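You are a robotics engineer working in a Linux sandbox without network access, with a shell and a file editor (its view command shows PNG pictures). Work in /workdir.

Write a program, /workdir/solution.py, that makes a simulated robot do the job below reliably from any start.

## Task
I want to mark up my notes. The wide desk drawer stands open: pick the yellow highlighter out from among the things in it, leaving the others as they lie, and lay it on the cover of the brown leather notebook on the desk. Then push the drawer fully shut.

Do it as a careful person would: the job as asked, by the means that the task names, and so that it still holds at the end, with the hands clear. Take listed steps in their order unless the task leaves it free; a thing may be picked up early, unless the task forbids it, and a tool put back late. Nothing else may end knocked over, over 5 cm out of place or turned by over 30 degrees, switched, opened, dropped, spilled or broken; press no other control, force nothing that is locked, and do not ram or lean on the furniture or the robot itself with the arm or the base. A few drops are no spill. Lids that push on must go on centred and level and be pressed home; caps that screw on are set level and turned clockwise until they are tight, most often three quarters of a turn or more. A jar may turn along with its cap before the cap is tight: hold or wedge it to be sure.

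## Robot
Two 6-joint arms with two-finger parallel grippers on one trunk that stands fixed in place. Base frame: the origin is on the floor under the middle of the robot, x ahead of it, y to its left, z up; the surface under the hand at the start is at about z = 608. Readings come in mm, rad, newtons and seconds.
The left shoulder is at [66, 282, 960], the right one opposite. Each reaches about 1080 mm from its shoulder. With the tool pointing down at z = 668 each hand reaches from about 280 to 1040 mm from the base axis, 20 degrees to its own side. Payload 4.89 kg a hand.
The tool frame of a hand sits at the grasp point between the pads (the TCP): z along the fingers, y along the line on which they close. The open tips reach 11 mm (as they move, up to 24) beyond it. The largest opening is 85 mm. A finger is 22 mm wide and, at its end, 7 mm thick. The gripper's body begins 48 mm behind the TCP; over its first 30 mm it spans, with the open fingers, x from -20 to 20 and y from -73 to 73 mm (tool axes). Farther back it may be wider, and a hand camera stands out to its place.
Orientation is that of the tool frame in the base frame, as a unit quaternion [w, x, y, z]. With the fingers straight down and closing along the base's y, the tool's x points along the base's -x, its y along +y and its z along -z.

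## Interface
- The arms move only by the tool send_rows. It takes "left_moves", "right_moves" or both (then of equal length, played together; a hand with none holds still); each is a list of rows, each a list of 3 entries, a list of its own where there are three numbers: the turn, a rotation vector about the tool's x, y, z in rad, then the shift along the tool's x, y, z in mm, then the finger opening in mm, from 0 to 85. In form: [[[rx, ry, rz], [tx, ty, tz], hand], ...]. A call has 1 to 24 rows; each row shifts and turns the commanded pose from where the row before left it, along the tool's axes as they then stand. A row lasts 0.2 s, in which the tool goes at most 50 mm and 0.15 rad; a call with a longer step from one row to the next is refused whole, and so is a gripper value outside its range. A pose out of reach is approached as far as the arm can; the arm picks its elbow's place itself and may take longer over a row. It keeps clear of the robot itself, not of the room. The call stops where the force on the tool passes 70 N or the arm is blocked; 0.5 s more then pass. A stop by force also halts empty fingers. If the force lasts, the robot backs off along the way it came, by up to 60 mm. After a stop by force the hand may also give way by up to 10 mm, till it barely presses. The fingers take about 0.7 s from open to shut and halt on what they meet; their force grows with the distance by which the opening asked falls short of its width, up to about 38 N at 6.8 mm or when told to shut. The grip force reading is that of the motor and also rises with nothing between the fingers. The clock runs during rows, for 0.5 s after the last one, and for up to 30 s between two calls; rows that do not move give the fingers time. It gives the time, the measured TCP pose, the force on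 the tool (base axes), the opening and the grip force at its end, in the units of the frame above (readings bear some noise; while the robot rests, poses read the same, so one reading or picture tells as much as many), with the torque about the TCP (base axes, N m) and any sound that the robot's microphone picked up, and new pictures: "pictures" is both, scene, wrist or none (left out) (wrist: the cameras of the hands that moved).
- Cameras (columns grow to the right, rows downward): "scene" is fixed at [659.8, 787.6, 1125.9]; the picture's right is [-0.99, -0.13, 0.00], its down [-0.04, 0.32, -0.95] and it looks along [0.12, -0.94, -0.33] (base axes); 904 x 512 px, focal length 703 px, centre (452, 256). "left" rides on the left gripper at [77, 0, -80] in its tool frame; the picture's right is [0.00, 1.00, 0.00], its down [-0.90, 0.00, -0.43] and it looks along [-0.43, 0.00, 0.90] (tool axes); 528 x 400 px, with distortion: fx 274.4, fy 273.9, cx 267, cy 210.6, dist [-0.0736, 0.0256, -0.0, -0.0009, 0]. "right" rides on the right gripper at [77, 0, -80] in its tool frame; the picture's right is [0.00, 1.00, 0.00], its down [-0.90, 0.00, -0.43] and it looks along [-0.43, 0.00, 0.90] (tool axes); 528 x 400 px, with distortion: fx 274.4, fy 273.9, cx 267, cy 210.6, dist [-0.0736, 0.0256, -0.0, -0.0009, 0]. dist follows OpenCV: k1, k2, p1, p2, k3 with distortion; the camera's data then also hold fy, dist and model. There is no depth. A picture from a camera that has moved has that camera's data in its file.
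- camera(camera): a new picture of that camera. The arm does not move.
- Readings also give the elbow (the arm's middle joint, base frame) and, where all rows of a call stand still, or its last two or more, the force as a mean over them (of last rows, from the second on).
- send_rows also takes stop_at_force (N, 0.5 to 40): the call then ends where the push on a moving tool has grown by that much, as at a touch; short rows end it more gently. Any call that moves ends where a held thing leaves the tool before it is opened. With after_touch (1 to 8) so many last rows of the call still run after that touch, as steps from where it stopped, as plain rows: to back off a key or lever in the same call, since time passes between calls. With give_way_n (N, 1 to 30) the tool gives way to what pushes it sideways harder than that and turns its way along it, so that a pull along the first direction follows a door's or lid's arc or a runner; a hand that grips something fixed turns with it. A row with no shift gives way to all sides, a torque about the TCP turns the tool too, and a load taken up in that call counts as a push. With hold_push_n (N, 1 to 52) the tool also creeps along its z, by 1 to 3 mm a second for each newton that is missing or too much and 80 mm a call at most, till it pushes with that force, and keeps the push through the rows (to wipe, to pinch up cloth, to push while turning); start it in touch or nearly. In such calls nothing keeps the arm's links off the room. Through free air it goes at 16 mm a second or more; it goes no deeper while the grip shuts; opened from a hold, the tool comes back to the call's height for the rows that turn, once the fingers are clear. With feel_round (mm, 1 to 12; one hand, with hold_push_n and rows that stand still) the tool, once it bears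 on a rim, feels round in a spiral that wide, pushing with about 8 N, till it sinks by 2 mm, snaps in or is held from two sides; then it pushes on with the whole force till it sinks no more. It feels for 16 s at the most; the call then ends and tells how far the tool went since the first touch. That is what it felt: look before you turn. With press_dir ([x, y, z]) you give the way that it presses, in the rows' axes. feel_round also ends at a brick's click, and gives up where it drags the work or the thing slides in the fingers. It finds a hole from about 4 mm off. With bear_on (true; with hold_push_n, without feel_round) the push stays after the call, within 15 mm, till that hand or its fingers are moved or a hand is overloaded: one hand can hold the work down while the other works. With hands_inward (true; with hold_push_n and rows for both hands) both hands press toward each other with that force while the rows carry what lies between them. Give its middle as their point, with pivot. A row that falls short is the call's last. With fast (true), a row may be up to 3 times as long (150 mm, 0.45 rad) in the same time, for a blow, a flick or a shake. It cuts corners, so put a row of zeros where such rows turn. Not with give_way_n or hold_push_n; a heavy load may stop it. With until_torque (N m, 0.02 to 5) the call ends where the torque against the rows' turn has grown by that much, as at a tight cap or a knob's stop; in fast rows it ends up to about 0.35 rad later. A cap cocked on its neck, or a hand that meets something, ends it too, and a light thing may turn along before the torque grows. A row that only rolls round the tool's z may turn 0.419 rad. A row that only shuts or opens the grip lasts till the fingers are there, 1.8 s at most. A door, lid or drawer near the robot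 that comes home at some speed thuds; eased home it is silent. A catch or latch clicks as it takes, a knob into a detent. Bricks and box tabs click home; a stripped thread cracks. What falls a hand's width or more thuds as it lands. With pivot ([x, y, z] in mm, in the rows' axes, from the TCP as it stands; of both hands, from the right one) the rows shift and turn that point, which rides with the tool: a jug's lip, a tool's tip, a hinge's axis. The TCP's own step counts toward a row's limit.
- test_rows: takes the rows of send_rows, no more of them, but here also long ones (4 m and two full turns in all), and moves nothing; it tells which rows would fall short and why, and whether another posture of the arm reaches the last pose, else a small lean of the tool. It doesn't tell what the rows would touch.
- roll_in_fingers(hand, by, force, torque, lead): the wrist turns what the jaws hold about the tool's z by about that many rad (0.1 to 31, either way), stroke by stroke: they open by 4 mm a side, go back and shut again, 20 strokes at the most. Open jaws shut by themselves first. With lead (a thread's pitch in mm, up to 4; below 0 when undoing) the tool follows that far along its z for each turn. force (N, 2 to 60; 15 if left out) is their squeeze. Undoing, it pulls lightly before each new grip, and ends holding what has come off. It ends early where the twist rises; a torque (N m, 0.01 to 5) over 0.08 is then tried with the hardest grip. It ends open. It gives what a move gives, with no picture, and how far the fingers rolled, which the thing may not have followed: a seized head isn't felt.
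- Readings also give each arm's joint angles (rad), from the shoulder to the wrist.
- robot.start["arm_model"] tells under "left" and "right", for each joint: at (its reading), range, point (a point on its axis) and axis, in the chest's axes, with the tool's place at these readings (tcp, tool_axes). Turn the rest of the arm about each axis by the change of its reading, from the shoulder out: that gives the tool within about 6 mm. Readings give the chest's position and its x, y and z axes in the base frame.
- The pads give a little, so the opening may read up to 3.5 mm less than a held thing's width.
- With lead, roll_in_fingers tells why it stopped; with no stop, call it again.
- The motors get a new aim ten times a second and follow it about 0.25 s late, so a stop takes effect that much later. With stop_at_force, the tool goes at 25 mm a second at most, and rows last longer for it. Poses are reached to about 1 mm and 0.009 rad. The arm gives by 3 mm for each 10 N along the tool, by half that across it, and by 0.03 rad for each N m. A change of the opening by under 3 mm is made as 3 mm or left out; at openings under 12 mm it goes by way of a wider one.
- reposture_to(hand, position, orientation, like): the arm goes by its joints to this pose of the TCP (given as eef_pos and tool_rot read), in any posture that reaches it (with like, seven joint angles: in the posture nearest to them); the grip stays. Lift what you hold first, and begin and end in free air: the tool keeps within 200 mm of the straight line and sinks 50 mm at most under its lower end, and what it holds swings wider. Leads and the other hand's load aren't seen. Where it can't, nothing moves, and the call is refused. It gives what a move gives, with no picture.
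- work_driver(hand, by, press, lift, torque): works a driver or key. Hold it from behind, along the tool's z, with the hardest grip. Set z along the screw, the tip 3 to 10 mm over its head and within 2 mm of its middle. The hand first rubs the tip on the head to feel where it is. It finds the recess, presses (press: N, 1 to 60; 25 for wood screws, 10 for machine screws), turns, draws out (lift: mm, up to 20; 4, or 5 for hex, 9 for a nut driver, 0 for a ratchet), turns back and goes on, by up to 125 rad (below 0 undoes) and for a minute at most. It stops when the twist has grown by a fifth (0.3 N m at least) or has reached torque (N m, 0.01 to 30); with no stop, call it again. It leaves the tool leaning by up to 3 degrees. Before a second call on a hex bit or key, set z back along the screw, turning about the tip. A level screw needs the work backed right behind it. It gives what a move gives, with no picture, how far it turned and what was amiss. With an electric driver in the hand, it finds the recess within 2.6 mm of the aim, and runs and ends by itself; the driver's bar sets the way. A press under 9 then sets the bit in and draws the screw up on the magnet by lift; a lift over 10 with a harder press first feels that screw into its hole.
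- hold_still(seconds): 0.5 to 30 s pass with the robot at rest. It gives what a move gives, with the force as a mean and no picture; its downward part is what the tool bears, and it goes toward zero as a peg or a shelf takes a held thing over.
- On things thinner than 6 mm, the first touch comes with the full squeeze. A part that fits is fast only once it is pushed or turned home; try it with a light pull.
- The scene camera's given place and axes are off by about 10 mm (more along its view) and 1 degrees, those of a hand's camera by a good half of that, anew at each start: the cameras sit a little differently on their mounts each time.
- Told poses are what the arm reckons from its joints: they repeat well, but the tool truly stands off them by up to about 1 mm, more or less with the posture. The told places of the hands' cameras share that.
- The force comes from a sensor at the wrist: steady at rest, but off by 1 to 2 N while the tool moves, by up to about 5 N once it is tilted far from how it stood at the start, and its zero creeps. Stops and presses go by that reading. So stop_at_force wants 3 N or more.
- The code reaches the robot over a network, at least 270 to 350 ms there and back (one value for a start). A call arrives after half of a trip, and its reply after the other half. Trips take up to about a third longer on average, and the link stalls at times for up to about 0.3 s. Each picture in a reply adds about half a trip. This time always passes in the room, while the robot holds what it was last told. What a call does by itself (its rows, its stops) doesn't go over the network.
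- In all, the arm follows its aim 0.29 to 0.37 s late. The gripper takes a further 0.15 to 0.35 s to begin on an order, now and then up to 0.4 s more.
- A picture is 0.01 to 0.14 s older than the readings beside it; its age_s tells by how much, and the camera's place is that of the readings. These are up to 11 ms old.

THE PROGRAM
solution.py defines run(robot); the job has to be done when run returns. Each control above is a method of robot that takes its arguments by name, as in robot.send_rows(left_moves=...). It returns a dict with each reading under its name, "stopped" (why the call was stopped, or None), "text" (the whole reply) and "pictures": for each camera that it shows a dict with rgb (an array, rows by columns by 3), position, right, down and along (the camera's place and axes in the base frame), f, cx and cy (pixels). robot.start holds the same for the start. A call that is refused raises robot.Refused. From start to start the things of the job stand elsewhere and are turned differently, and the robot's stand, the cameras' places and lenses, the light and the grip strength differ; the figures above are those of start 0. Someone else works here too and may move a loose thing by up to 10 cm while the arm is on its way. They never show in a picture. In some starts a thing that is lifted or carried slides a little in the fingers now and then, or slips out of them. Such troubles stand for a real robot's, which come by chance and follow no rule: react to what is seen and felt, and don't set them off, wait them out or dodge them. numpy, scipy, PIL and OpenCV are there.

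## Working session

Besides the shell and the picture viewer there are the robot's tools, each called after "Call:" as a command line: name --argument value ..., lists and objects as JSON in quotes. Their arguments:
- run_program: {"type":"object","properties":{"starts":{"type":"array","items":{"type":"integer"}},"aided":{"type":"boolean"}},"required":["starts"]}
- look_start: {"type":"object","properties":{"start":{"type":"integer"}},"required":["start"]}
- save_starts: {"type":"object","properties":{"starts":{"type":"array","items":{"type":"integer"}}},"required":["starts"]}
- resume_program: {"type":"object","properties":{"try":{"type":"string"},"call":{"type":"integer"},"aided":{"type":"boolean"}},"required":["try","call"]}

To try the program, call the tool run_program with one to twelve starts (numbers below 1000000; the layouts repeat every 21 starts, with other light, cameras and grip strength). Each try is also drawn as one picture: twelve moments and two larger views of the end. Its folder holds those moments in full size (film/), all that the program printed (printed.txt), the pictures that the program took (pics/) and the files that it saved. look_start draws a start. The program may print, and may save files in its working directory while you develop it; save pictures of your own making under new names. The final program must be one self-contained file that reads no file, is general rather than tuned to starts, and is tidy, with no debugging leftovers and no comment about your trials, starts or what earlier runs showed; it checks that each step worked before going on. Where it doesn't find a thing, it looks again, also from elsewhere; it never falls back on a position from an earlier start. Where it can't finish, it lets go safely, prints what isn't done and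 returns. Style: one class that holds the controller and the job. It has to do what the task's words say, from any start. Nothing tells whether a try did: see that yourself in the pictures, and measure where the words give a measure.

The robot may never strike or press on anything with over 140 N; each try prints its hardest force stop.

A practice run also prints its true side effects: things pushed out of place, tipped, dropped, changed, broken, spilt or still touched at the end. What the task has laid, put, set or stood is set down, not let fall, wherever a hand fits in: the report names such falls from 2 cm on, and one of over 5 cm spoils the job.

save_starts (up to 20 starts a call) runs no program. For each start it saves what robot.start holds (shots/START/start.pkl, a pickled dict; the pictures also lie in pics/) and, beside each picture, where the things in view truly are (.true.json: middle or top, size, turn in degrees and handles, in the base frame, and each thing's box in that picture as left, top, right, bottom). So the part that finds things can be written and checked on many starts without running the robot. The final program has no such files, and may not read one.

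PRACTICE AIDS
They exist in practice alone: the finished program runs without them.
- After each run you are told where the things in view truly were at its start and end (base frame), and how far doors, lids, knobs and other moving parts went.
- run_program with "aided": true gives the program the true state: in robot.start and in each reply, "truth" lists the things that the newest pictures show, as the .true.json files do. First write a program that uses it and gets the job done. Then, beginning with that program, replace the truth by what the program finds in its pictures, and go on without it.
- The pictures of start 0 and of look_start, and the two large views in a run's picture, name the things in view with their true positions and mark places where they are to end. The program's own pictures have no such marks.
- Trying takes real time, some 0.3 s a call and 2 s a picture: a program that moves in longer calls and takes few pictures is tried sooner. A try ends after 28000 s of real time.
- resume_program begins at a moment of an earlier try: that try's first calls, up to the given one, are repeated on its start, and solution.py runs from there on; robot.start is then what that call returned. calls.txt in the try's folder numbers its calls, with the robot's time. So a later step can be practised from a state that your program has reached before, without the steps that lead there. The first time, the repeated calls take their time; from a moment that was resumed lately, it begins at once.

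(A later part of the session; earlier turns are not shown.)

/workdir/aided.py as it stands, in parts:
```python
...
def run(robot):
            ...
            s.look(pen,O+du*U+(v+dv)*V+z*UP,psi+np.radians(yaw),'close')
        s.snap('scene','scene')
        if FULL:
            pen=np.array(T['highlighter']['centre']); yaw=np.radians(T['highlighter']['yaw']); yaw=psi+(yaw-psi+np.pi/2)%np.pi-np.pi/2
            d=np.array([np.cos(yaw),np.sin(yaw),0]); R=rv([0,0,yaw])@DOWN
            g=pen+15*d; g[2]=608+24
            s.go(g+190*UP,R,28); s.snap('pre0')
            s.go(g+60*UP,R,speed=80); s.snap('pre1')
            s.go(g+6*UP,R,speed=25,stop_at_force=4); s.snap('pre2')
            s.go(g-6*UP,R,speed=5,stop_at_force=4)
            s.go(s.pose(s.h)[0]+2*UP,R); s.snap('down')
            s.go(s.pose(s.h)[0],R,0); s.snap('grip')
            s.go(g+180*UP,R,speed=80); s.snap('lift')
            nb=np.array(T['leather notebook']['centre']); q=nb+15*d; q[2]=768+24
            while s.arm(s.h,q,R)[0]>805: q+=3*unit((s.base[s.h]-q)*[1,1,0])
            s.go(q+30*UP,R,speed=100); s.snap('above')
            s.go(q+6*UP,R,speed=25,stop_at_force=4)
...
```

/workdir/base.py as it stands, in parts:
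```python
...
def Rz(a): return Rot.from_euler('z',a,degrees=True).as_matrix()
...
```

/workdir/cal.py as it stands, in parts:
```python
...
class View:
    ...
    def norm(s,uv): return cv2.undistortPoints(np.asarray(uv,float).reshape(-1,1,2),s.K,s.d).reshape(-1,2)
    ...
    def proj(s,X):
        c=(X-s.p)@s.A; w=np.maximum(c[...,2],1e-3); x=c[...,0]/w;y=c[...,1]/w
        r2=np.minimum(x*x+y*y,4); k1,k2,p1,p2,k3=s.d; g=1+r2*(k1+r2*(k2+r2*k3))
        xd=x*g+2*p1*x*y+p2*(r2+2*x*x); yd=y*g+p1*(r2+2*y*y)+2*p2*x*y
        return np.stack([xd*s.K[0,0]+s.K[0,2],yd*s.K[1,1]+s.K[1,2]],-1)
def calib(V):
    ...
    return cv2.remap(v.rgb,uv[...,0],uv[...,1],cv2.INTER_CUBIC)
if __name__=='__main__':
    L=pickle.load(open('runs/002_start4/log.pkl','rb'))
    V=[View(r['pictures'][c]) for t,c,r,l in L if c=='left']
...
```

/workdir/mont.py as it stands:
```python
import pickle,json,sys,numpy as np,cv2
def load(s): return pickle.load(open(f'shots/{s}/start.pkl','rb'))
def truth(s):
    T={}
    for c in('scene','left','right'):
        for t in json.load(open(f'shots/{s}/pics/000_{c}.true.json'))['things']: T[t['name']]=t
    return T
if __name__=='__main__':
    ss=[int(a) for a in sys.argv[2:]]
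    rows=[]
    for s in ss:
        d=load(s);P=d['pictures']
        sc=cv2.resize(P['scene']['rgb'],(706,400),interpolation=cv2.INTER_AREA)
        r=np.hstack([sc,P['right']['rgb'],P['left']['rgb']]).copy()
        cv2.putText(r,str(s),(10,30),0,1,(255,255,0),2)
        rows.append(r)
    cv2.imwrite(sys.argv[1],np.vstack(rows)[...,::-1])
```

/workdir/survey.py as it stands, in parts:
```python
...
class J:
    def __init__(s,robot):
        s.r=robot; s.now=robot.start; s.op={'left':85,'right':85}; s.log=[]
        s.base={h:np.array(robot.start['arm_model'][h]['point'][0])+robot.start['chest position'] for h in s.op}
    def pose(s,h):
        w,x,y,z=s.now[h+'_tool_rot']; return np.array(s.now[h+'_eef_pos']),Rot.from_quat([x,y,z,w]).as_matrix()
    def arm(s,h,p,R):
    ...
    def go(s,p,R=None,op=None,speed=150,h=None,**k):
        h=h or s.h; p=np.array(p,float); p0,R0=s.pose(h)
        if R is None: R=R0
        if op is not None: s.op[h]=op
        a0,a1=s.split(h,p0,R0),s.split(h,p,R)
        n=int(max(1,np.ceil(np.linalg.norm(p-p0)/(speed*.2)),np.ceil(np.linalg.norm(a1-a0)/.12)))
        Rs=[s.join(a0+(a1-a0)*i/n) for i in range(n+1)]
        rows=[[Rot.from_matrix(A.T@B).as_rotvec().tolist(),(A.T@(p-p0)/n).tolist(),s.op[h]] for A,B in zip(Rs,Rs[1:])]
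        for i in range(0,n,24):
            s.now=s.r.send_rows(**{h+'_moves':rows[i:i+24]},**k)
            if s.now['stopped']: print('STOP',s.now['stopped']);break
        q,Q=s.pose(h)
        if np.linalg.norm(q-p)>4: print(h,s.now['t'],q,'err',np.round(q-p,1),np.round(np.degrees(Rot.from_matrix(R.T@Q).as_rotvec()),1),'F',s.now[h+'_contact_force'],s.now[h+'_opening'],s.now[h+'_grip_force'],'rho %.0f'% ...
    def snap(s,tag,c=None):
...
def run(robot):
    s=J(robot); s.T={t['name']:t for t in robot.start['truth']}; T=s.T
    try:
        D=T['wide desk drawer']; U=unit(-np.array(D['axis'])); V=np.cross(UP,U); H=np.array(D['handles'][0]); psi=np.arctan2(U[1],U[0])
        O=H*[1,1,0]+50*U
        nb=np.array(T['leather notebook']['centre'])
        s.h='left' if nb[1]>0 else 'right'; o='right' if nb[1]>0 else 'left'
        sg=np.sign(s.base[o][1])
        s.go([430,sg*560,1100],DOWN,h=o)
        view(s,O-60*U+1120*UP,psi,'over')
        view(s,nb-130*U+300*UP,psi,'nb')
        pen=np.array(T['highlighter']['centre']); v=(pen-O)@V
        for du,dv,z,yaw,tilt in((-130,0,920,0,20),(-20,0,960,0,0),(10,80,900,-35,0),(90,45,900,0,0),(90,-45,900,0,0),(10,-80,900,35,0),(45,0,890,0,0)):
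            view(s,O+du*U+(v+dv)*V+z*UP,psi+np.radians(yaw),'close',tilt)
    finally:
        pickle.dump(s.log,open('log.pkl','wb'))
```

```bash
cd /workdir; cat > vis.py <<'E'
import pickle,cv2,numpy as np,time,glob,sys
from types import SimpleNamespace as NS
from scipy.optimize import least_squares
from scipy.spatial import cKDTree
from scipy.spatial.transform import Rotation as Rot
from cal import View,calib
UP=np.array([0,0,1.])
def unit(v): return v/np.linalg.norm(v,axis=-1,keepdims=True)
def homog(v,z):
    return v.K@v.A.T@np.c_[[1,0,0],[0,1,0],np.array([0,0,z])-v.p]
def prep(v):
    im=cv2.undistort(v.rgb,v.K,v.d).astype('f4')
    g=cv2.GaussianBlur(np.sqrt(im/im.mean()),(0,0),.8)
    v.hp=g-cv2.GaussianBlur(g,(0,0),2.5)
    v.ok=np.ones(g.shape[:2],'f4'); v.ok[255:,:195]=0; v.ok[255:,340:]=0; v.ok[360:]=0
    v.g=g
def cloud(V,refs,c,inside):
    zs=np.arange(598,712,2.)
    out=[]
    for i in refs:
        r=V[i]
        gx=cv2.Sobel(r.g,cv2.CV_32F,1,0);gy=cv2.Sobel(r.g,cv2.CV_32F,0,1)
        e=cv2.Canny((gx*400).astype('i2'),(gy*400).astype('i2'),30,60,L2gradient=True)
        yy,xx=np.nonzero((e>0)&(r.ok>0))
        rays=np.c_[xx,yy,np.ones(len(xx))]@np.linalg.inv(r.K).T@r.A.T
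        X=r.p+rays*((650-r.p[2])/rays[:,2:]); k=np.linalg.norm((X-c)[:,:2],axis=1)<170
        yy,xx,rays=yy[k],xx[k],rays[k]
        box=lambda a:cv2.blur(a,(5,5))[yy,xx].sum(1)
        rr=box(r.hp*r.hp)
        S=np.zeros((len(zs),len(V)-1,len(xx)),'f4')
        for a,z in enumerate(zs):
            for b,v in enumerate([v for v in V if v is not r]):
                H=homog(r,z)@np.linalg.inv(homog(v,z))
                w=cv2.warpPerspective(v.hp*v.ok[...,None],H,e.shape[::-1])
                S[a,b]=2*box(w*r.hp)/(rr+box(w*w)+1e-4)
        S=np.sort(S,1)[:,-4:].mean(1)
        j=S.argmax(0); n=np.arange(len(j)); best=S[j,n]
        rival=np.where(abs(zs[:,None]-zs[j])>12,S,-1).max(0)
        X=r.p+rays*((zs[j]-r.p[2])/rays[:,2])[:,None]
        k=(best>.7)&(best-rival>.12)&(j>0)&(j<len(zs)-1)
        out.append(X[k])
    keep=[]
    for i,X in enumerate(out):
        d=cKDTree(np.vstack(out[:i]+out[i+1:])).query(X,k=2)[0][:,1]
        keep.append(X[d<3.5])
    return np.vstack(keep)
if __name__=='__main__':
    ims=[]
    for f in sorted(glob.glob('runs/004_*')):
        L=pickle.load(open(f+'/log.pkl','rb')); T={t['name']:t for x in L for t in x[4]}
        V=[View(x[2]) for x in L]; print(f); calib(V)
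        V=V[2:]
        for v in V: prep(v)
        c=np.array(T['highlighter']['centre']); U=unit(-np.array(T['wide desk drawer']['axis'])); W=np.cross(UP,U)
        t=time.time(); X=cloud(V,[2,3,4,5,6],c,None); print(time.time()-t,len(X))
        O=np.array(T['wide desk drawer']['handles'][0])+50*U
        im=np.zeros((480,440,3),'u1')
        for x in X[np.argsort(X[:,2])]:
            col=cv2.applyColorMap(np.uint8([[np.clip((x[2]-600)*255/90,0,255)]]),cv2.COLORMAP_TURBO)[0,0]
            cv2.circle(im,(int(((x-O)@W+30)*1.8+100),int((x-O)@U*1.8+20)),1,col.tolist(),-1)
        cv2.putText(im,f[9:],(5,470),0,.6,(255,255,255))
        ims.append(im)
    cv2.imwrite('m0.png',np.vstack([np.hstack(ims[:4]),np.hstack(ims[4:])]))
E
python3 vis.py | awk 'NR%5==1||NR%5==4||NR%5==0' | cut -c1-150
```

```text
runs/004_start0
661 1800 [-3.85 -5.08 13.78] [-0.19  0.04 -0.32] 0.33 [0.2489 0.335  0.38   0.0006 0.0007 0.0007]
7.034580945968628 15809
runs/004_start1
766 1713 [0.26 0.73 0.59] [ 0.3   0.45 -0.09] 0.28 [0.2163 0.3133 0.4685 0.0006 0.0005 0.0005]
7.105547666549683 17386
runs/004_start11
887 2022 [ 3.32 -0.95 -3.39] [ 0.28 -0.19  0.29] 0.26 [0.2428 0.3204 0.4359 0.0005 0.0005 0.0005]
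6.85612940788269 17296
runs/004_start3
681 1347 [  2.43  -0.69 -12.95] [-0.66 -0.42  0.37] 0.26 [1.983e-01 3.875e-01 6.226e-01 6.000e-04 5.000e-04 6.000e-04]
7.171620845794678 11622
runs/004_start5
665 1680 [ 4.41 -4.09 -5.6 ] [-0.65  0.43 -0.15] 0.29 [0.232  0.3856 0.5925 0.0006 0.0006 0.0008]
6.684379577636719 15903
runs/004_start6
820 1934 [0.45 1.3  0.59] [ 0.   -0.18 -0.29] 0.33 [0.2134 0.2918 0.4598 0.0005 0.0006 0.0006]
6.916771650314331 17413
runs/004_start8
655 1883 [-0.84 -8.26 11.  ] [ 0.24 -0.35  0.39] 0.37 [0.2456 0.3624 0.5729 0.0006 0.0007 0.0007]
6.935093641281128 17656
runs/004_start9
705 1544 [ 0.2  -8.82  3.88] [0.12 0.03 0.25] 0.33 [0.2303 0.3553 0.3806 0.0005 0.0006 0.0006]
5.819756746292114 14810
```

View /workdir/m0.png

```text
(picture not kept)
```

```bash
cd /workdir; cat > col.py <<'E'
from cal import *
from mont import load,truth
import glob
def stats(v,T):
    out={}
    L=np.log(cv2.GaussianBlur(v.rgb.astype('f4'),(0,0),1)+4)
    def samp(P):
        uv=v.proj(P); k=(uv[:,0]>0)&(uv[:,0]<v.rgb.shape[1]-1)&(uv[:,1]>0)&(uv[:,1]<(255 if v.rgb.shape[0]==400 else 510))
        uv=uv[k].astype(int); return L[uv[:,1],uv[:,0]]
    g=np.random.default_rng(0)
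    t=T['leather notebook']; R=Rz(t['yaw']); c=np.array(t['centre']); c[2]=768
    out['nb']=samp(c+(g.uniform(-1,1,(300,3))*[50,80,0])@R.T)
    U=-np.array(T['wide desk drawer']['axis']); U/=np.linalg.norm(U); W=np.cross([0,0,1],U); H=np.array(T['wide desk drawer']['handles'][0])
    q=g.uniform(0,1,(300,2)); out['desk']=samp(H+[0,0,98]+(290+q[:,:1]*150)*U+(q[:,1:]*900-500)*W)
    out['floor']=samp(H*[1,1,0]+(-250+q[:,:1]*200)*U+(q[:,1:]*900-500)*W)
    out['drawer']=samp(H+[0,0,-44]+(240+q[:,:1]*20)*U+(q[:,1:]*300-200)*W)
    t=T['highlighter']; c=np.array(t['centre']); P=samp(c+(g.uniform(-1,1,(300,3))*[45,14,0])@Rz(t['yaw']).T)
    if len(P)>50: y=P[:,1]-P[:,2]; out['pen']=P[y>np.percentile(y,75)]
    return {k:np.median(np.c_[p[:,0]-p[:,1],p[:,1]-p[:,2],np.exp(p[:,1])],0) for k,p in out.items() if len(p)>20}
S={}
for s in range(12):
    d=load(s);T=truth(s)
    for c,P in d['pictures'].items():
        for k,x in stats(View(P),T).items(): S.setdefault((k,c=='scene'),[]).append(x)
for f in glob.glob('runs/004_*'):
    L=pickle.load(open(f+'/log.pkl','rb')); T={t['name']:t for x in L for t in x[4]}
    for x in L:
        for k,y in stats(View(x[2]),T).items(): S.setdefault((k,False),[]).append(y)
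np.set_printoptions(precision=2,suppress=True,linewidth=200)
for k in sorted(S):
    a=np.array(S[k]); print(k,len(a),'R-G',np.percentile(a[:,0],[0,10,50,90,100]),'G-B',np.percentile(a[:,1],[0,10,50,90,100]),'G',np.percentile(a[:,2],[0,50,100]))
E
python3 col.py
```

```text
('desk', False) 11 R-G [-0.14 -0.13 -0.1  -0.08 -0.06] G-B [-0.03 -0.02 -0.    0.03  0.05] G [ 82.43 127.6  150.49]
('desk', True) 12 R-G [-0.16 -0.16 -0.13 -0.09 -0.08] G-B [-0.06 -0.05 -0.01  0.02  0.05] G [ 98.71 138.03 157.38]
('drawer', False) 86 R-G [-0.14 -0.09 -0.07 -0.03 -0.02] G-B [-0.09 -0.06 -0.04  0.01  0.02] G [ 85.91 134.01 182.51]
('drawer', True) 12 R-G [-0.12 -0.12 -0.06 -0.02  0.  ] G-B [-0.11 -0.07 -0.04 -0.01  0.01] G [ 81.77 137.11 176.59]
('floor', False) 81 R-G [-0.08 -0.03  0.22  0.28  0.34] G-B [-0.04 -0.02  0.2   0.28  0.33] G [ 49.13  96.14 158.38]
('floor', True) 1 R-G [-0.02 -0.02 -0.02 -0.02 -0.02] G-B [-0.02 -0.02 -0.02 -0.02 -0.02] G [84.74 84.74 84.74]
('nb', False) 8 R-G [0.34 0.36 0.4  0.44 0.45] G-B [0.23 0.24 0.28 0.32 0.37] G [27.93 44.5  54.1 ]
('nb', True) 12 R-G [0.13 0.26 0.32 0.38 0.38] G-B [-0.03  0.14  0.19  0.28  0.3 ] G [22.91 50.83 66.52]
('pen', False) 86 R-G [0.02 0.06 0.1  0.17 0.23] G-B [0.65 0.78 0.87 0.97 1.11] G [ 42.89  81.63 182.54]
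('pen', True) 12 R-G [-0.1  -0.02  0.06  0.13  0.18] G-B [0.01 0.08 0.65 0.76 0.8 ] G [ 26.99 150.46 219.78]
```

```bash
cd /workdir; cat > main.py <<'E'
"""Take the yellow highlighter from the open drawer, lay it on the notebook, shut the drawer.

Lengths are in mm, angles in rad, forces in N. Desk coordinates are u (into the desk, along the
drawer's runners), v (along the drawer's front, to the left) and z (up).
"""
import itertools
from types import SimpleNamespace

import cv2
import numpy as np
from scipy import ndimage
from scipy.optimize import least_squares
from scipy.spatial import cKDTree
from scipy.spatial.transform import Rotation

UP = np.array([0.0, 0.0, 1.0])
TOOL_DOWN = np.diag([-1.0, 1.0, -1.0])
HANDS = ("left", "right")

# The furniture and the things of the job.
DRAWER_FLOOR, FRONT_TOP, FRONT_THICKNESS = 608.0, 722.0, 18.0
HANDLE_HEIGHT, HANDLE_STANDOFF = 652.0, 32.0
DESK_UNDERSIDE, DESK_TOP, DESK_OVERHANG = 725.0, 750.0, 20.0
COVER_TOP, COVER_HALF = 768.0, np.array([106.0, 75.0])
PEN_RADIUS, PEN_HALF, YELLOW_LENGTH = 8.5, 65.0, 114.0

# The arm and the gripper.
WRIST_TO_TCP, WRIST_LINK, WRIST_OFFSET = 242.0, 100.0, 134.0
SPAN_MIN, SPAN_MAX, TWIST_MAX = 220.0, 798.0, 2.75
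CAMERA_IN_TOOL = np.array([77.0, 0.0, -80.0])
FINGER_TIP, WIDE, NARROW = 23.3, 85.0, 26.0
TRAVEL_HEIGHT, PUSH_HEIGHT = 820.0, 688.0

# Camera places round the highlighter: u, v, height over it, yaw and tilt of the tool.
SURVEY = ((-70, 0, 305, 0.0, 0.35), (-20, 0, 345, 0.0, 0.0), (10, 80, 290, -0.6, 0.0),
          (90, 45, 290, 0.0, 0.0), (90, -45, 290, 0.0, 0.0), (10, -80, 290, 0.6, 0.0),
          (45, 0, 285, 0.0, 0.0))
TRIES = 8


def unit(vectors):
    return vectors / np.linalg.norm(vectors, axis=-1, keepdims=True)


def turn(vector):
    return Rotation.from_rotvec(vector).as_matrix()


def wrap(angle):
    return (angle + np.pi) % (2 * np.pi) - np.pi


def need(condition, problem):
    if not condition:
        raise RuntimeError(problem)


class HighlighterJob:
    """The arms' controller, the cameras' reading and the steps of the job."""

    def __init__(self, robot):
        self.robot = robot
        self.state = robot.start
        chest = np.array(robot.start["chest position"])
        self.shoulder = {h: chest + robot.start["arm_model"][h]["point"][0] for h in HANDS}
        self.opening = {h: WIDE for h in HANDS}
        self.mount = {}
        self.hand = HANDS[0]
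        self.heading = self.front = self.edge = self.middle = None
        self.pen = self.book = self.grasp = None
        self.pulled = False

    # ---------------------------------------------------------------- arm

    def pose(self):
        w, x, y, z = self.state[self.hand + "_tool_rot"]
        position = np.array(self.state[self.hand + "_eef_pos"], float)
        return position, Rotation.from_quat([x, y, z, w]).as_matrix()

    def posture(self, position, axes):
        """Shoulder-to-wrist span, the arm's azimuth and the hand's twist from it, for many poses."""
        shoulder = self.shoulder[self.hand]
        along = axes[..., 2]
        wrist = position - WRIST_TO_TCP * along - shoulder
        radius = np.maximum(np.hypot(wrist[..., 0], wrist[..., 1]), WRIST_OFFSET)
        azimuth = np.arctan2(wrist[..., 1], wrist[..., 0])
        azimuth = azimuth + np.sign(shoulder[1]) * np.arcsin(WRIST_OFFSET / radius)
        side = np.stack([-np.sin(azimuth), np.cos(azimuth), 0 * azimuth], -1)
        link = unit(np.cross(along, side))
        span = np.linalg.norm(np.cross(wrist - WRIST_LINK * link, side), axis=-1)
        twist = np.arctan2(-(axes[..., 1] * link).sum(-1), -(axes[..., 0] * link).sum(-1))
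        return span, azimuth, twist

    def reaches(self, position, axes):
        span, _, twist = self.posture(position, axes)
        return (span > SPAN_MIN) & (span < SPAN_MAX) & (abs(twist) < TWIST_MAX)

    def angles(self, position, axes):
        """The tool's tilt and yaw; the yaw is counted so that the wrist never passes its stop."""
        normal = np.cross(-UP, axes[:, 2])
        sine = max(np.linalg.norm(normal), 1e-9)
        tilt = normal / sine * np.arctan2(sine, -axes[2, 2])
        closing = (turn(-tilt) @ axes)[:, 1]
        _, azimuth, twist = self.posture(position, axes)
        around = azimuth + twist
        return np.array([*tilt[:2], around + wrap(np.arctan2(-closing[0], closing[1]) - around)])

    def move(self, position, axes=None, opening=None, speed=150.0, guard=None):
        """Go in a straight line; with a guard (N), stop at a touch. True if nothing stopped it."""
        start, start_axes = self.pose()
        axes = start_axes if axes is None else axes
        if opening is not None:
            self.opening[self.hand] = opening
        first = self.angles(start, start_axes)
        change = self.angles(position, axes) - first
        count = int(np.ceil(max(np.linalg.norm(position - start) / (0.2 * speed),
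                                np.linalg.norm(change) / 0.12, 1)))
        path = [turn([a[0], a[1], 0]) @ turn(a[2] * UP) @ TOOL_DOWN
                for a in np.linspace(first, first + change, count + 1)]
        rows = [[Rotation.from_matrix(a.T @ b).as_rotvec().tolist(),
                 (a.T @ (position - start) / count).tolist(), self.opening[self.hand]]
                for a, b in zip(path, path[1:])]
        options = {"stop_at_force": guard} if guard else {}
        for i in range(0, count, 24):
            self.state = self.robot.send_rows(**{self.hand + "_moves": rows[i:i + 24]}, **options)
            if self.state["stopped"]:
                return False
        return True

    def shift(self, step, **options):
        return self.move(self.pose()[0] + step, **options)

    def go(self, position, axes=None, **options):
        """Move through free air and make sure of having arrived."""
        for _ in range(2):
            need(self.move(position, axes, **options), f"a move ended early: {self.state['stopped']}")
            if np.linalg.norm(self.pose()[0] - position) < 3:
                return
        need(np.linalg.norm(self.pose()[0] - position) < 12, "the hand fell short of its aim")

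    def rise(self):
        height = self.pose()[0][2]
        if height < TRAVEL_HEIGHT - 8:
            need(self.shift((TRAVEL_HEIGHT - height) * UP, speed=80), "the hand could not rise")

    def grip(self, opening):
        self.shift(0 * UP, opening=opening)

    def holding(self):
        return self.opening[self.hand] == 0 and 11 < self.state[self.hand + "_opening"] < 21

    def park(self):
        self.rise()
        side = np.sign(self.shoulder[self.hand][1])
        aside = np.array([430.0, 560.0 * side, 1100.0])
        if np.linalg.norm(self.pose()[0] - aside) > 20:
            self.shift(max(0.0, 950 - self.pose()[0][2]) * UP)
            self.go(aside, TOOL_DOWN, opening=WIDE, speed=200)

    def use(self, hand):
        """Work with this hand, with the other one out of the way."""
        self.hand = HANDS[1 - HANDS.index(hand)]
        self.park()
        self.hand = hand

    @staticmethod
    def hand_shape(opening):
        """Points on the gripper and its camera in tool axes, and the room that each one wants."""
        def box(x, y, z, step):
            grids = [np.linspace(a, b, int(abs(b - a) / step) + 2) for a, b in (x, y, z)]
            return np.array(list(itertools.product(*grids)))

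        half = opening / 2
        tip = np.interp(opening, [0, 30, 60, WIDE], [24, 23, 18.5, 11])
        fingers = np.vstack([box((-11, 11), (half, half + 7), (tip - 38, tip), 8),
                             box((-7.5, 7.5), (half + 7, half + 13.5), (tip - 38, tip - 6), 8)])
        knuckle = np.array([0, half + 32, tip - 49])
        elbow = np.array([0, np.interp(opening, [0, 30, WIDE], [62, 67, 74]), tip - 95])
        links = np.vstack([box((-19, 19), (half, half + 14), (-75, tip - 38), 12),
                           *(np.linspace([0, half + 14, tip - 39], knuckle, 4) + [x, 0, 0]
                             for x in (-14, 0, 14)),
                           *(np.linspace(knuckle, elbow, 8) + [x, 0, 0] for x in (-14, 0, 14))])
        rim = [(38 * np.cos(a), 38 * np.sin(a), z)
               for a in np.linspace(0, 2 * np.pi, 16, endpoint=False) for z in (-103, -130, -160, -190)]
        body = np.vstack([box((-18, 18), (-42, 42), (-103, -70), 20), rim,
                          box((-54, -30), (-15, 15), (-121, -84), 15),
                          box((60, 99), (-22, 22), (-118, -84), 15)])
        mirror = [1, -1, 1]
        parts = (np.vstack([fingers, fingers * mirror]), np.vstack([links, links * mirror]), body)
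        return np.vstack(parts), np.repeat([1.0, 4.0, 5.0], [len(part) for part in parts])

    # ---------------------------------------------------------------- cameras

    def make_view(self, camera, picture):
        told = Rotation.from_matrix(np.array([picture[k] for k in ("right", "down", "along")]).T)
        rgb = picture["rgb"]
        view = SimpleNamespace(
            rgb=rgb, told=(np.array(picture["position"], float), told.as_matrix()),
            matrix=np.array([[picture["f"], 0, picture["cx"]],
                             [0, picture.get("fy", picture["f"]), picture["cy"]], [0, 0, 1.0]]),
            dist=np.array(picture.get("dist", np.zeros(5)), float),
            tones=np.log(cv2.GaussianBlur(rgb.astype(np.float32), (0, 0), 0.8) + 4),
            free=np.ones(rgb.shape[:2], np.uint8))
        self.seat(view, self.mount.get(camera, np.zeros(6)))
        if camera in HANDS:
            w, x, y, z = self.state[camera + "_tool_rot"]
            points = self.hand_shape(self.state[camera + "_opening"])[0]
            points = Rotation.from_quat([x, y, z, w]).apply(points[points[:, 2] > -78])
            for column, row in self.project(view, points + self.state[camera + "_eef_pos"]):
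                radius = np.interp(row, [270, 400], [22, 40])
                cv2.circle(view.free, (int(column), int(row)), int(radius), 0, -1)
        return view

    @staticmethod
    def seat(view, mount):
        """Correct a view's told pose by the shift and turn of the camera on its mount."""
        position, axes = view.told
        view.position, view.axes = position + axes @ mount[:3], axes @ turn(mount[3:])

    def picture(self, camera=None):
        camera = camera or self.hand
        return self.make_view(camera, self.robot.camera(camera=camera)["pictures"][camera])

    def look(self, eye, yaw=0.0, tilt=0.0):
        """Take a picture from this place, leaning the tool as far as the arm's reach demands."""
        upright = turn(-tilt * self.at(0, 1, 0)) @ turn((self.heading + yaw) * UP) @ TOOL_DOWN
        outward = unit((eye - self.shoulder[self.hand]) * [1, 1, 0])
        for back, lean in itertools.product(range(0, 500, 40), sorted(np.arange(-8, 13) * 0.05, key=abs)):
            axes = turn(lean * np.cross(outward, UP)) @ upright
            position = eye - back * outward - axes @ CAMERA_IN_TOOL
            position[2] = max(position[2], TRAVEL_HEIGHT)
            if self.reaches(position, axes):
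                self.rise()
                self.go(position, axes, opening=None if self.holding() else WIDE)
                break
        return self.picture()

    @staticmethod
    def project(view, points):
        local = (points - view.position) @ view.axes
        x, y = np.moveaxis(local[..., :2] / np.maximum(local[..., 2:], 1.0), -1, 0)
        k1, k2, p1, p2, k3 = view.dist
        r2 = np.minimum(x * x + y * y, 4.0)
        gain = 1 + r2 * (k1 + r2 * (k2 + r2 * k3))
        bent = np.stack([x * gain + 2 * p1 * x * y + p2 * (r2 + 2 * x * x),
                         y * gain + 2 * p2 * x * y + p1 * (r2 + 2 * y * y)], -1)
        return np.clip(bent * np.diag(view.matrix)[:2] + view.matrix[:2, 2], -9999, 9999)

    @staticmethod
    def local_rays(view, pixels):
        flat = cv2.undistortPoints(np.reshape(pixels, (-1, 1, 2)).astype(float), view.matrix, view.dist)
        return np.c_[flat.reshape(-1, 2), np.ones(len(flat))]

    def rays(self, view, pixels):
        return unit(self.local_rays(view, pixels) @ view.axes.T)

    @staticmethod
    def on_level(view, rays, height):
        return view.position + rays * ((height - view.position[2]) / np.minimum(rays[:, 2], -1e-3))[:, None]

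    def sample(self, view, grid):
        """Log colours at a grid of points, masked where the picture does not show them."""
        pixels = self.project(view, grid).astype(np.float32)
        seen = cv2.remap(view.free, pixels, None, cv2.INTER_NEAREST)
        tones = cv2.remap(view.tones, pixels, None, cv2.INTER_LINEAR, borderMode=cv2.BORDER_REPLICATE)
        return np.ma.array(tones, mask=np.repeat(seen[..., None] == 0, 3, -1))

    def calibrate(self, views):
        """Find how the hand's camera sits on its mount from features matched between views."""
        sift, features = cv2.SIFT_create(contrastThreshold=0.01), []
        for view in views:
            grey = cv2.normalize(cv2.cvtColor(view.rgb, cv2.COLOR_RGB2GRAY), None, 0, 255, cv2.NORM_MINMAX)
            spots, codes = sift.compute(grey, [s for s in sift.detect(grey, view.free) if s.size < 12])
            if len(spots) > 10:
                features.append((view, self.local_rays(view, [s.pt for s in spots]), codes))
        pairs = []
        for (one, rays, codes), (other, other_rays, other_codes) in itertools.combinations(features, 2):
            good = [best for best, rival in cv2.BFMatcher().knnMatch(codes, other_codes, k=2)
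                    if best.distance < 0.75 * rival.distance]
            pairs.append((one, other, rays[[m.queryIdx for m in good]], other_rays[[m.trainIdx for m in good]]))
        need(pairs, "the pictures show too little to adjust the camera")

        def misses(mount):
            for view in views:
                self.seat(view, mount)
            pixels = []
            for one, other, rays, other_rays in pairs:
                base = one.position - other.position
                line = np.cross(base, other_rays @ other.axes.T) @ one.axes
                other_line = np.cross(base, rays @ one.axes.T) @ other.axes
                slope = np.linalg.norm(np.c_[line[:, :2], other_line[:, :2]], axis=1) + 1e-9
                pixels.append(one.matrix[0, 0] * (rays * line).sum(1) / slope)
            return np.concatenate(pixels)

        mount, spread = np.zeros(6), np.array([5, 5, 8, 0.01, 0.01, 0.01])
        for gate in (10, 4, 2, 1.5):
            kept = abs(misses(mount)) < gate
            mount = least_squares(lambda m: np.r_[2 * misses(m)[kept], m / spread], mount,
                                  loss="soft_l1", x_scale=spread).x
        need((abs(misses(mount)) < 1).sum() > 80, "the camera could not be adjusted")
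        self.mount[self.hand] = mount

    # ---------------------------------------------------------------- the desk and the notebook

    def at(self, u, v, z):
        """Base coordinates of points given in desk coordinates."""
        return np.stack(np.broadcast_arrays(u, v, z), -1) @ turn(self.heading * UP).T

    def in_desk(self, points):
        return points @ turn(self.heading * UP)

    def find_heading(self, views):
        """The direction of the runners, square to the longest level edges in sight."""
        angles, weights = [], []
        for view in views:
            grey = np.sqrt(cv2.cvtColor(view.rgb, cv2.COLOR_RGB2GRAY).astype(np.float32))
            grey = cv2.normalize(grey, None, 0, 255, cv2.NORM_MINMAX).astype(np.uint8)
            lines = cv2.createLineSegmentDetector().detect(grey)[0]
            need(lines is not None, "no edges are in sight")
            lines = lines.reshape(-1, 2, 2)
            columns, rows = lines.mean(1).astype(int).T
            lines = lines[view.free[rows, columns] > 0]
            ends = [self.on_level(view, self.rays(view, lines[:, i]), FRONT_TOP) for i in (0, 1)]
            run = ends[0] - ends[1]
            angles.append(np.arctan2(run[:, 0], -run[:, 1]))
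            weights.append(((lines[:, 0] - lines[:, 1]) ** 2).sum(1))
        choices = np.radians(np.arange(-75, 75, 0.2))
        off = wrap(2 * (np.concatenate(angles) - choices[:, None])) / 2
        return choices[(np.exp(-(off / 0.025) ** 2) @ np.concatenate(weights)).argmax()]

    def steps(self, view, us, height):
        """The change of log colour across level lines that run along the desk, for each u."""
        vs = self.in_desk(view.position)[1] + np.arange(-300, 300, 6.0)
        before, behind = (self.sample(view, self.at(us[:, None] + d, vs, height)) for d in (-3, 3))
        change = behind - before
        share = np.minimum(change[..., 0].count(1) / 40, 1)
        return np.ma.median(change, 1).filled(0) * share[:, None]

    def find_front(self, views, low, high):
        """The u of the drawer front's inner face, by the bright band of its top."""
        us = np.arange(low, high)
        inner = sum(-self.steps(view, us, FRONT_TOP).mean(1) for view in views)
        outer = sum(self.steps(view, us - FRONT_THICKNESS, FRONT_TOP)[:, 2] for view in views)
        score = np.sqrt(inner.clip(0) * outer.clip(0))
        need(score.max() > 0.08, "the drawer's front is not in sight")
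        return us[score.argmax()]

    def find_edge(self, views, low, high):
        """The u of the desk top's edge, by its lower and its upper border."""
        us = np.arange(low, high)
        lower = sum(np.linalg.norm(self.steps(view, us, DESK_UNDERSIDE), axis=1) for view in views)
        upper = sum(self.steps(view, us, DESK_TOP).mean(1) for view in views)
        score = np.sqrt(lower * upper.clip(0))
        need(score.max() > 0.08, "the desk's edge is not in sight")
        return us[score.argmax()]

    def find_handle(self, view):
        """The drawer's front (u) and middle (v), by the dark bar of its handle."""
        back = HANDLE_STANDOFF + FRONT_THICKNESS
        us = self.front - back + np.arange(-30.0, 30)
        vs = self.middle + np.arange(-350, 350, 4.0)
        before, bar, behind = (self.sample(view, self.at(us[:, None] + d, vs, HANDLE_HEIGHT))[..., 0]
                               for d in (-10, 0, 10))
        ridge = (np.ma.minimum(before, behind) - bar).filled(0).clip(0, 1)
        score = 2 * cv2.blur(ridge, (27, 3)) - 2 * cv2.blur(ridge, (75, 3))
        i, j = np.unravel_index(score.argmax(), score.shape)
        return (us[i] + back, vs[j]) if score[i, j] > 0.3 else None

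    def find_book(self, view):
        """The notebook's cover: a brown rectangle of its size with bare desk round it."""
        cell = 4.0
        us = (self.edge or self.front + 150) + np.arange(-120, 500, cell)
        vs = self.middle + np.arange(-650, 650, cell)
        tones = self.sample(view, self.at(us[:, None], vs, COVER_TOP))
        red, yellow = (tones.data[..., i] - tones.data[..., i + 1] for i in (0, 1))
        known = ~tones.mask[..., 0] & (us[:, None] > us[0] + 120)
        known &= ~ndimage.binary_dilation(self.is_yellow(tones.data))
        brown = (known & (red > 0.14) & (red < 0.75) & (yellow > 0.03)).astype(np.float32)
        bare = known - brown
        grid = np.stack(np.meshgrid(*[np.arange(-40, 41) * cell] * 2, indexing="ij"), -1)
        best = None
        for yaw in np.radians(np.arange(0, 180, 3)):
            outside = (abs(grid @ turn(yaw * UP)[:2, :2]) - COVER_HALF).max(-1)
            cover, ring = (k.astype(np.float32) / k.sum() for k in (outside < 0, (outside > 6) & (outside < 24)))
            brown_in, bare_in, brown_out, bare_out = (
                cv2.filter2D(image, -1, kernel, borderType=cv2.BORDER_CONSTANT)
                for kernel in (cover, ring) for image in (brown, bare))
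            fits = (brown_in > 0.25) & (bare_in < 0.25 * brown_in) & (bare_out > 0.12) & (brown_out < 0.3 * bare_out)
            score = np.where(fits, brown_in - bare_in - brown_out, 0)
            i, j = np.unravel_index(score.argmax(), score.shape)
            if score[i, j] > (best.score if best else 0):
                best = SimpleNamespace(centre=self.at(us[i], vs[j], COVER_TOP), score=score[i, j],
                                       axes=turn((self.heading + yaw) * UP))
        return best

    def off_cover(self, points):
        """How far points lie outside the notebook's cover; negative inside it."""
        return (abs((points - self.book.centre) @ self.book.axes)[..., :2] - COVER_HALF).max(-1)

    # ---------------------------------------------------------------- the highlighter

    @staticmethod
    def is_yellow(tones):
        red, yellow = tones[..., 0] - tones[..., 1], tones[..., 1] - tones[..., 2]
        return (yellow > 0.42 + 0.4 * red.clip(0)) & (red > -0.2) & (red < 0.36)

    def yellow_patches(self, view):
        """The rays through each yellow patch of a picture."""
        mask = cv2.morphologyEx(self.is_yellow(view.tones).astype(np.uint8), cv2.MORPH_OPEN, np.ones((3, 3)))
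        count, labels, stats, _ = cv2.connectedComponentsWithStats(
            cv2.morphologyEx(mask, cv2.MORPH_CLOSE, np.ones((7, 7))))
        return [self.rays(view, np.argwhere(labels == i)[:, ::-1])
                for i in range(1, count) if 60 < stats[i, cv2.CC_STAT_AREA] < 30000]

    @staticmethod
    def beside(view, rays, pen):
        """Where rays pass the highlighter's axis: how far along it and how far to its side."""
        normal = unit(np.cross(rays, pen.axis))
        towards = np.cross(rays, normal)
        offset = view.position - pen.centre
        return (towards @ offset) / (towards @ pen.axis), normal @ offset

    def find_pen(self, view):
        """A yellow bar of the highlighter's size, in the drawer, on things in it or on the desk."""
        best, least = None, 2.2
        for rays, height in itertools.product(self.yellow_patches(view), (DRAWER_FLOOR, 650, DESK_TOP, COVER_TOP)):
            points = self.on_level(view, rays, height + PEN_RADIUS)
            pen = SimpleNamespace(centre=points.mean(0), axis=np.linalg.eigh(np.cov(points.T))[1][:, 2])
            u, v, _ = self.in_desk(pen.centre)
            if u < self.front + (100 if height >= DESK_TOP else 0) or abs(v - self.middle) > 650:
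                continue
            along, across = self.beside(view, rays, pen)
            widths = [np.ptp(across[part]) for part in np.array_split(np.argsort(along), 4)]
            misfit = (abs(np.ptp(along) - YELLOW_LENGTH) / 20 + abs(np.mean(widths) - 16) / 5
                      + np.ptp(widths) / 10 + 0.4 * (height == 650))
            if misfit < least:
                best, least = pen, misfit
        return best

    def trace(self, view, pen):
        """Rays through the highlighter's middle line, and all the rays through its yellow part."""
        parts = []
        for rays in self.yellow_patches(view):
            along, across = self.beside(view, rays, pen)
            if np.mean((abs(along) < 90) & (abs(across) < 30)) > 0.7:
                parts.append(rays)
        if not parts:
            return None
        rays = np.vstack(parts)
        along, across = self.beside(view, rays, pen)
        slices = (abs(along - place) < 4 for place in np.arange(along.min() + 14, along.max() - 12, 8))
        middle = [unit(rays[s].mean(0)) for s in slices if s.any() and 12 < np.ptp(across[s]) < 23]
        return (np.array(middle), rays) if len(middle) >= 4 else None

    def fit_pen(self, views, pen):
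        """Refine the highlighter's axis; None if it is not there. One view leaves its height as it is."""
        for _ in range(2):
            traces = [(view, *found) for view in views if (found := self.trace(view, pen))]
            if 2 * len(traces) <= len(views):
                return None
            side, start = unit(np.cross(UP, pen.axis)), pen
            spread = np.array([30, 0.3, 30, 0.3] if len(views) > 1 else [30, 0.3, 0.1, 0.001])

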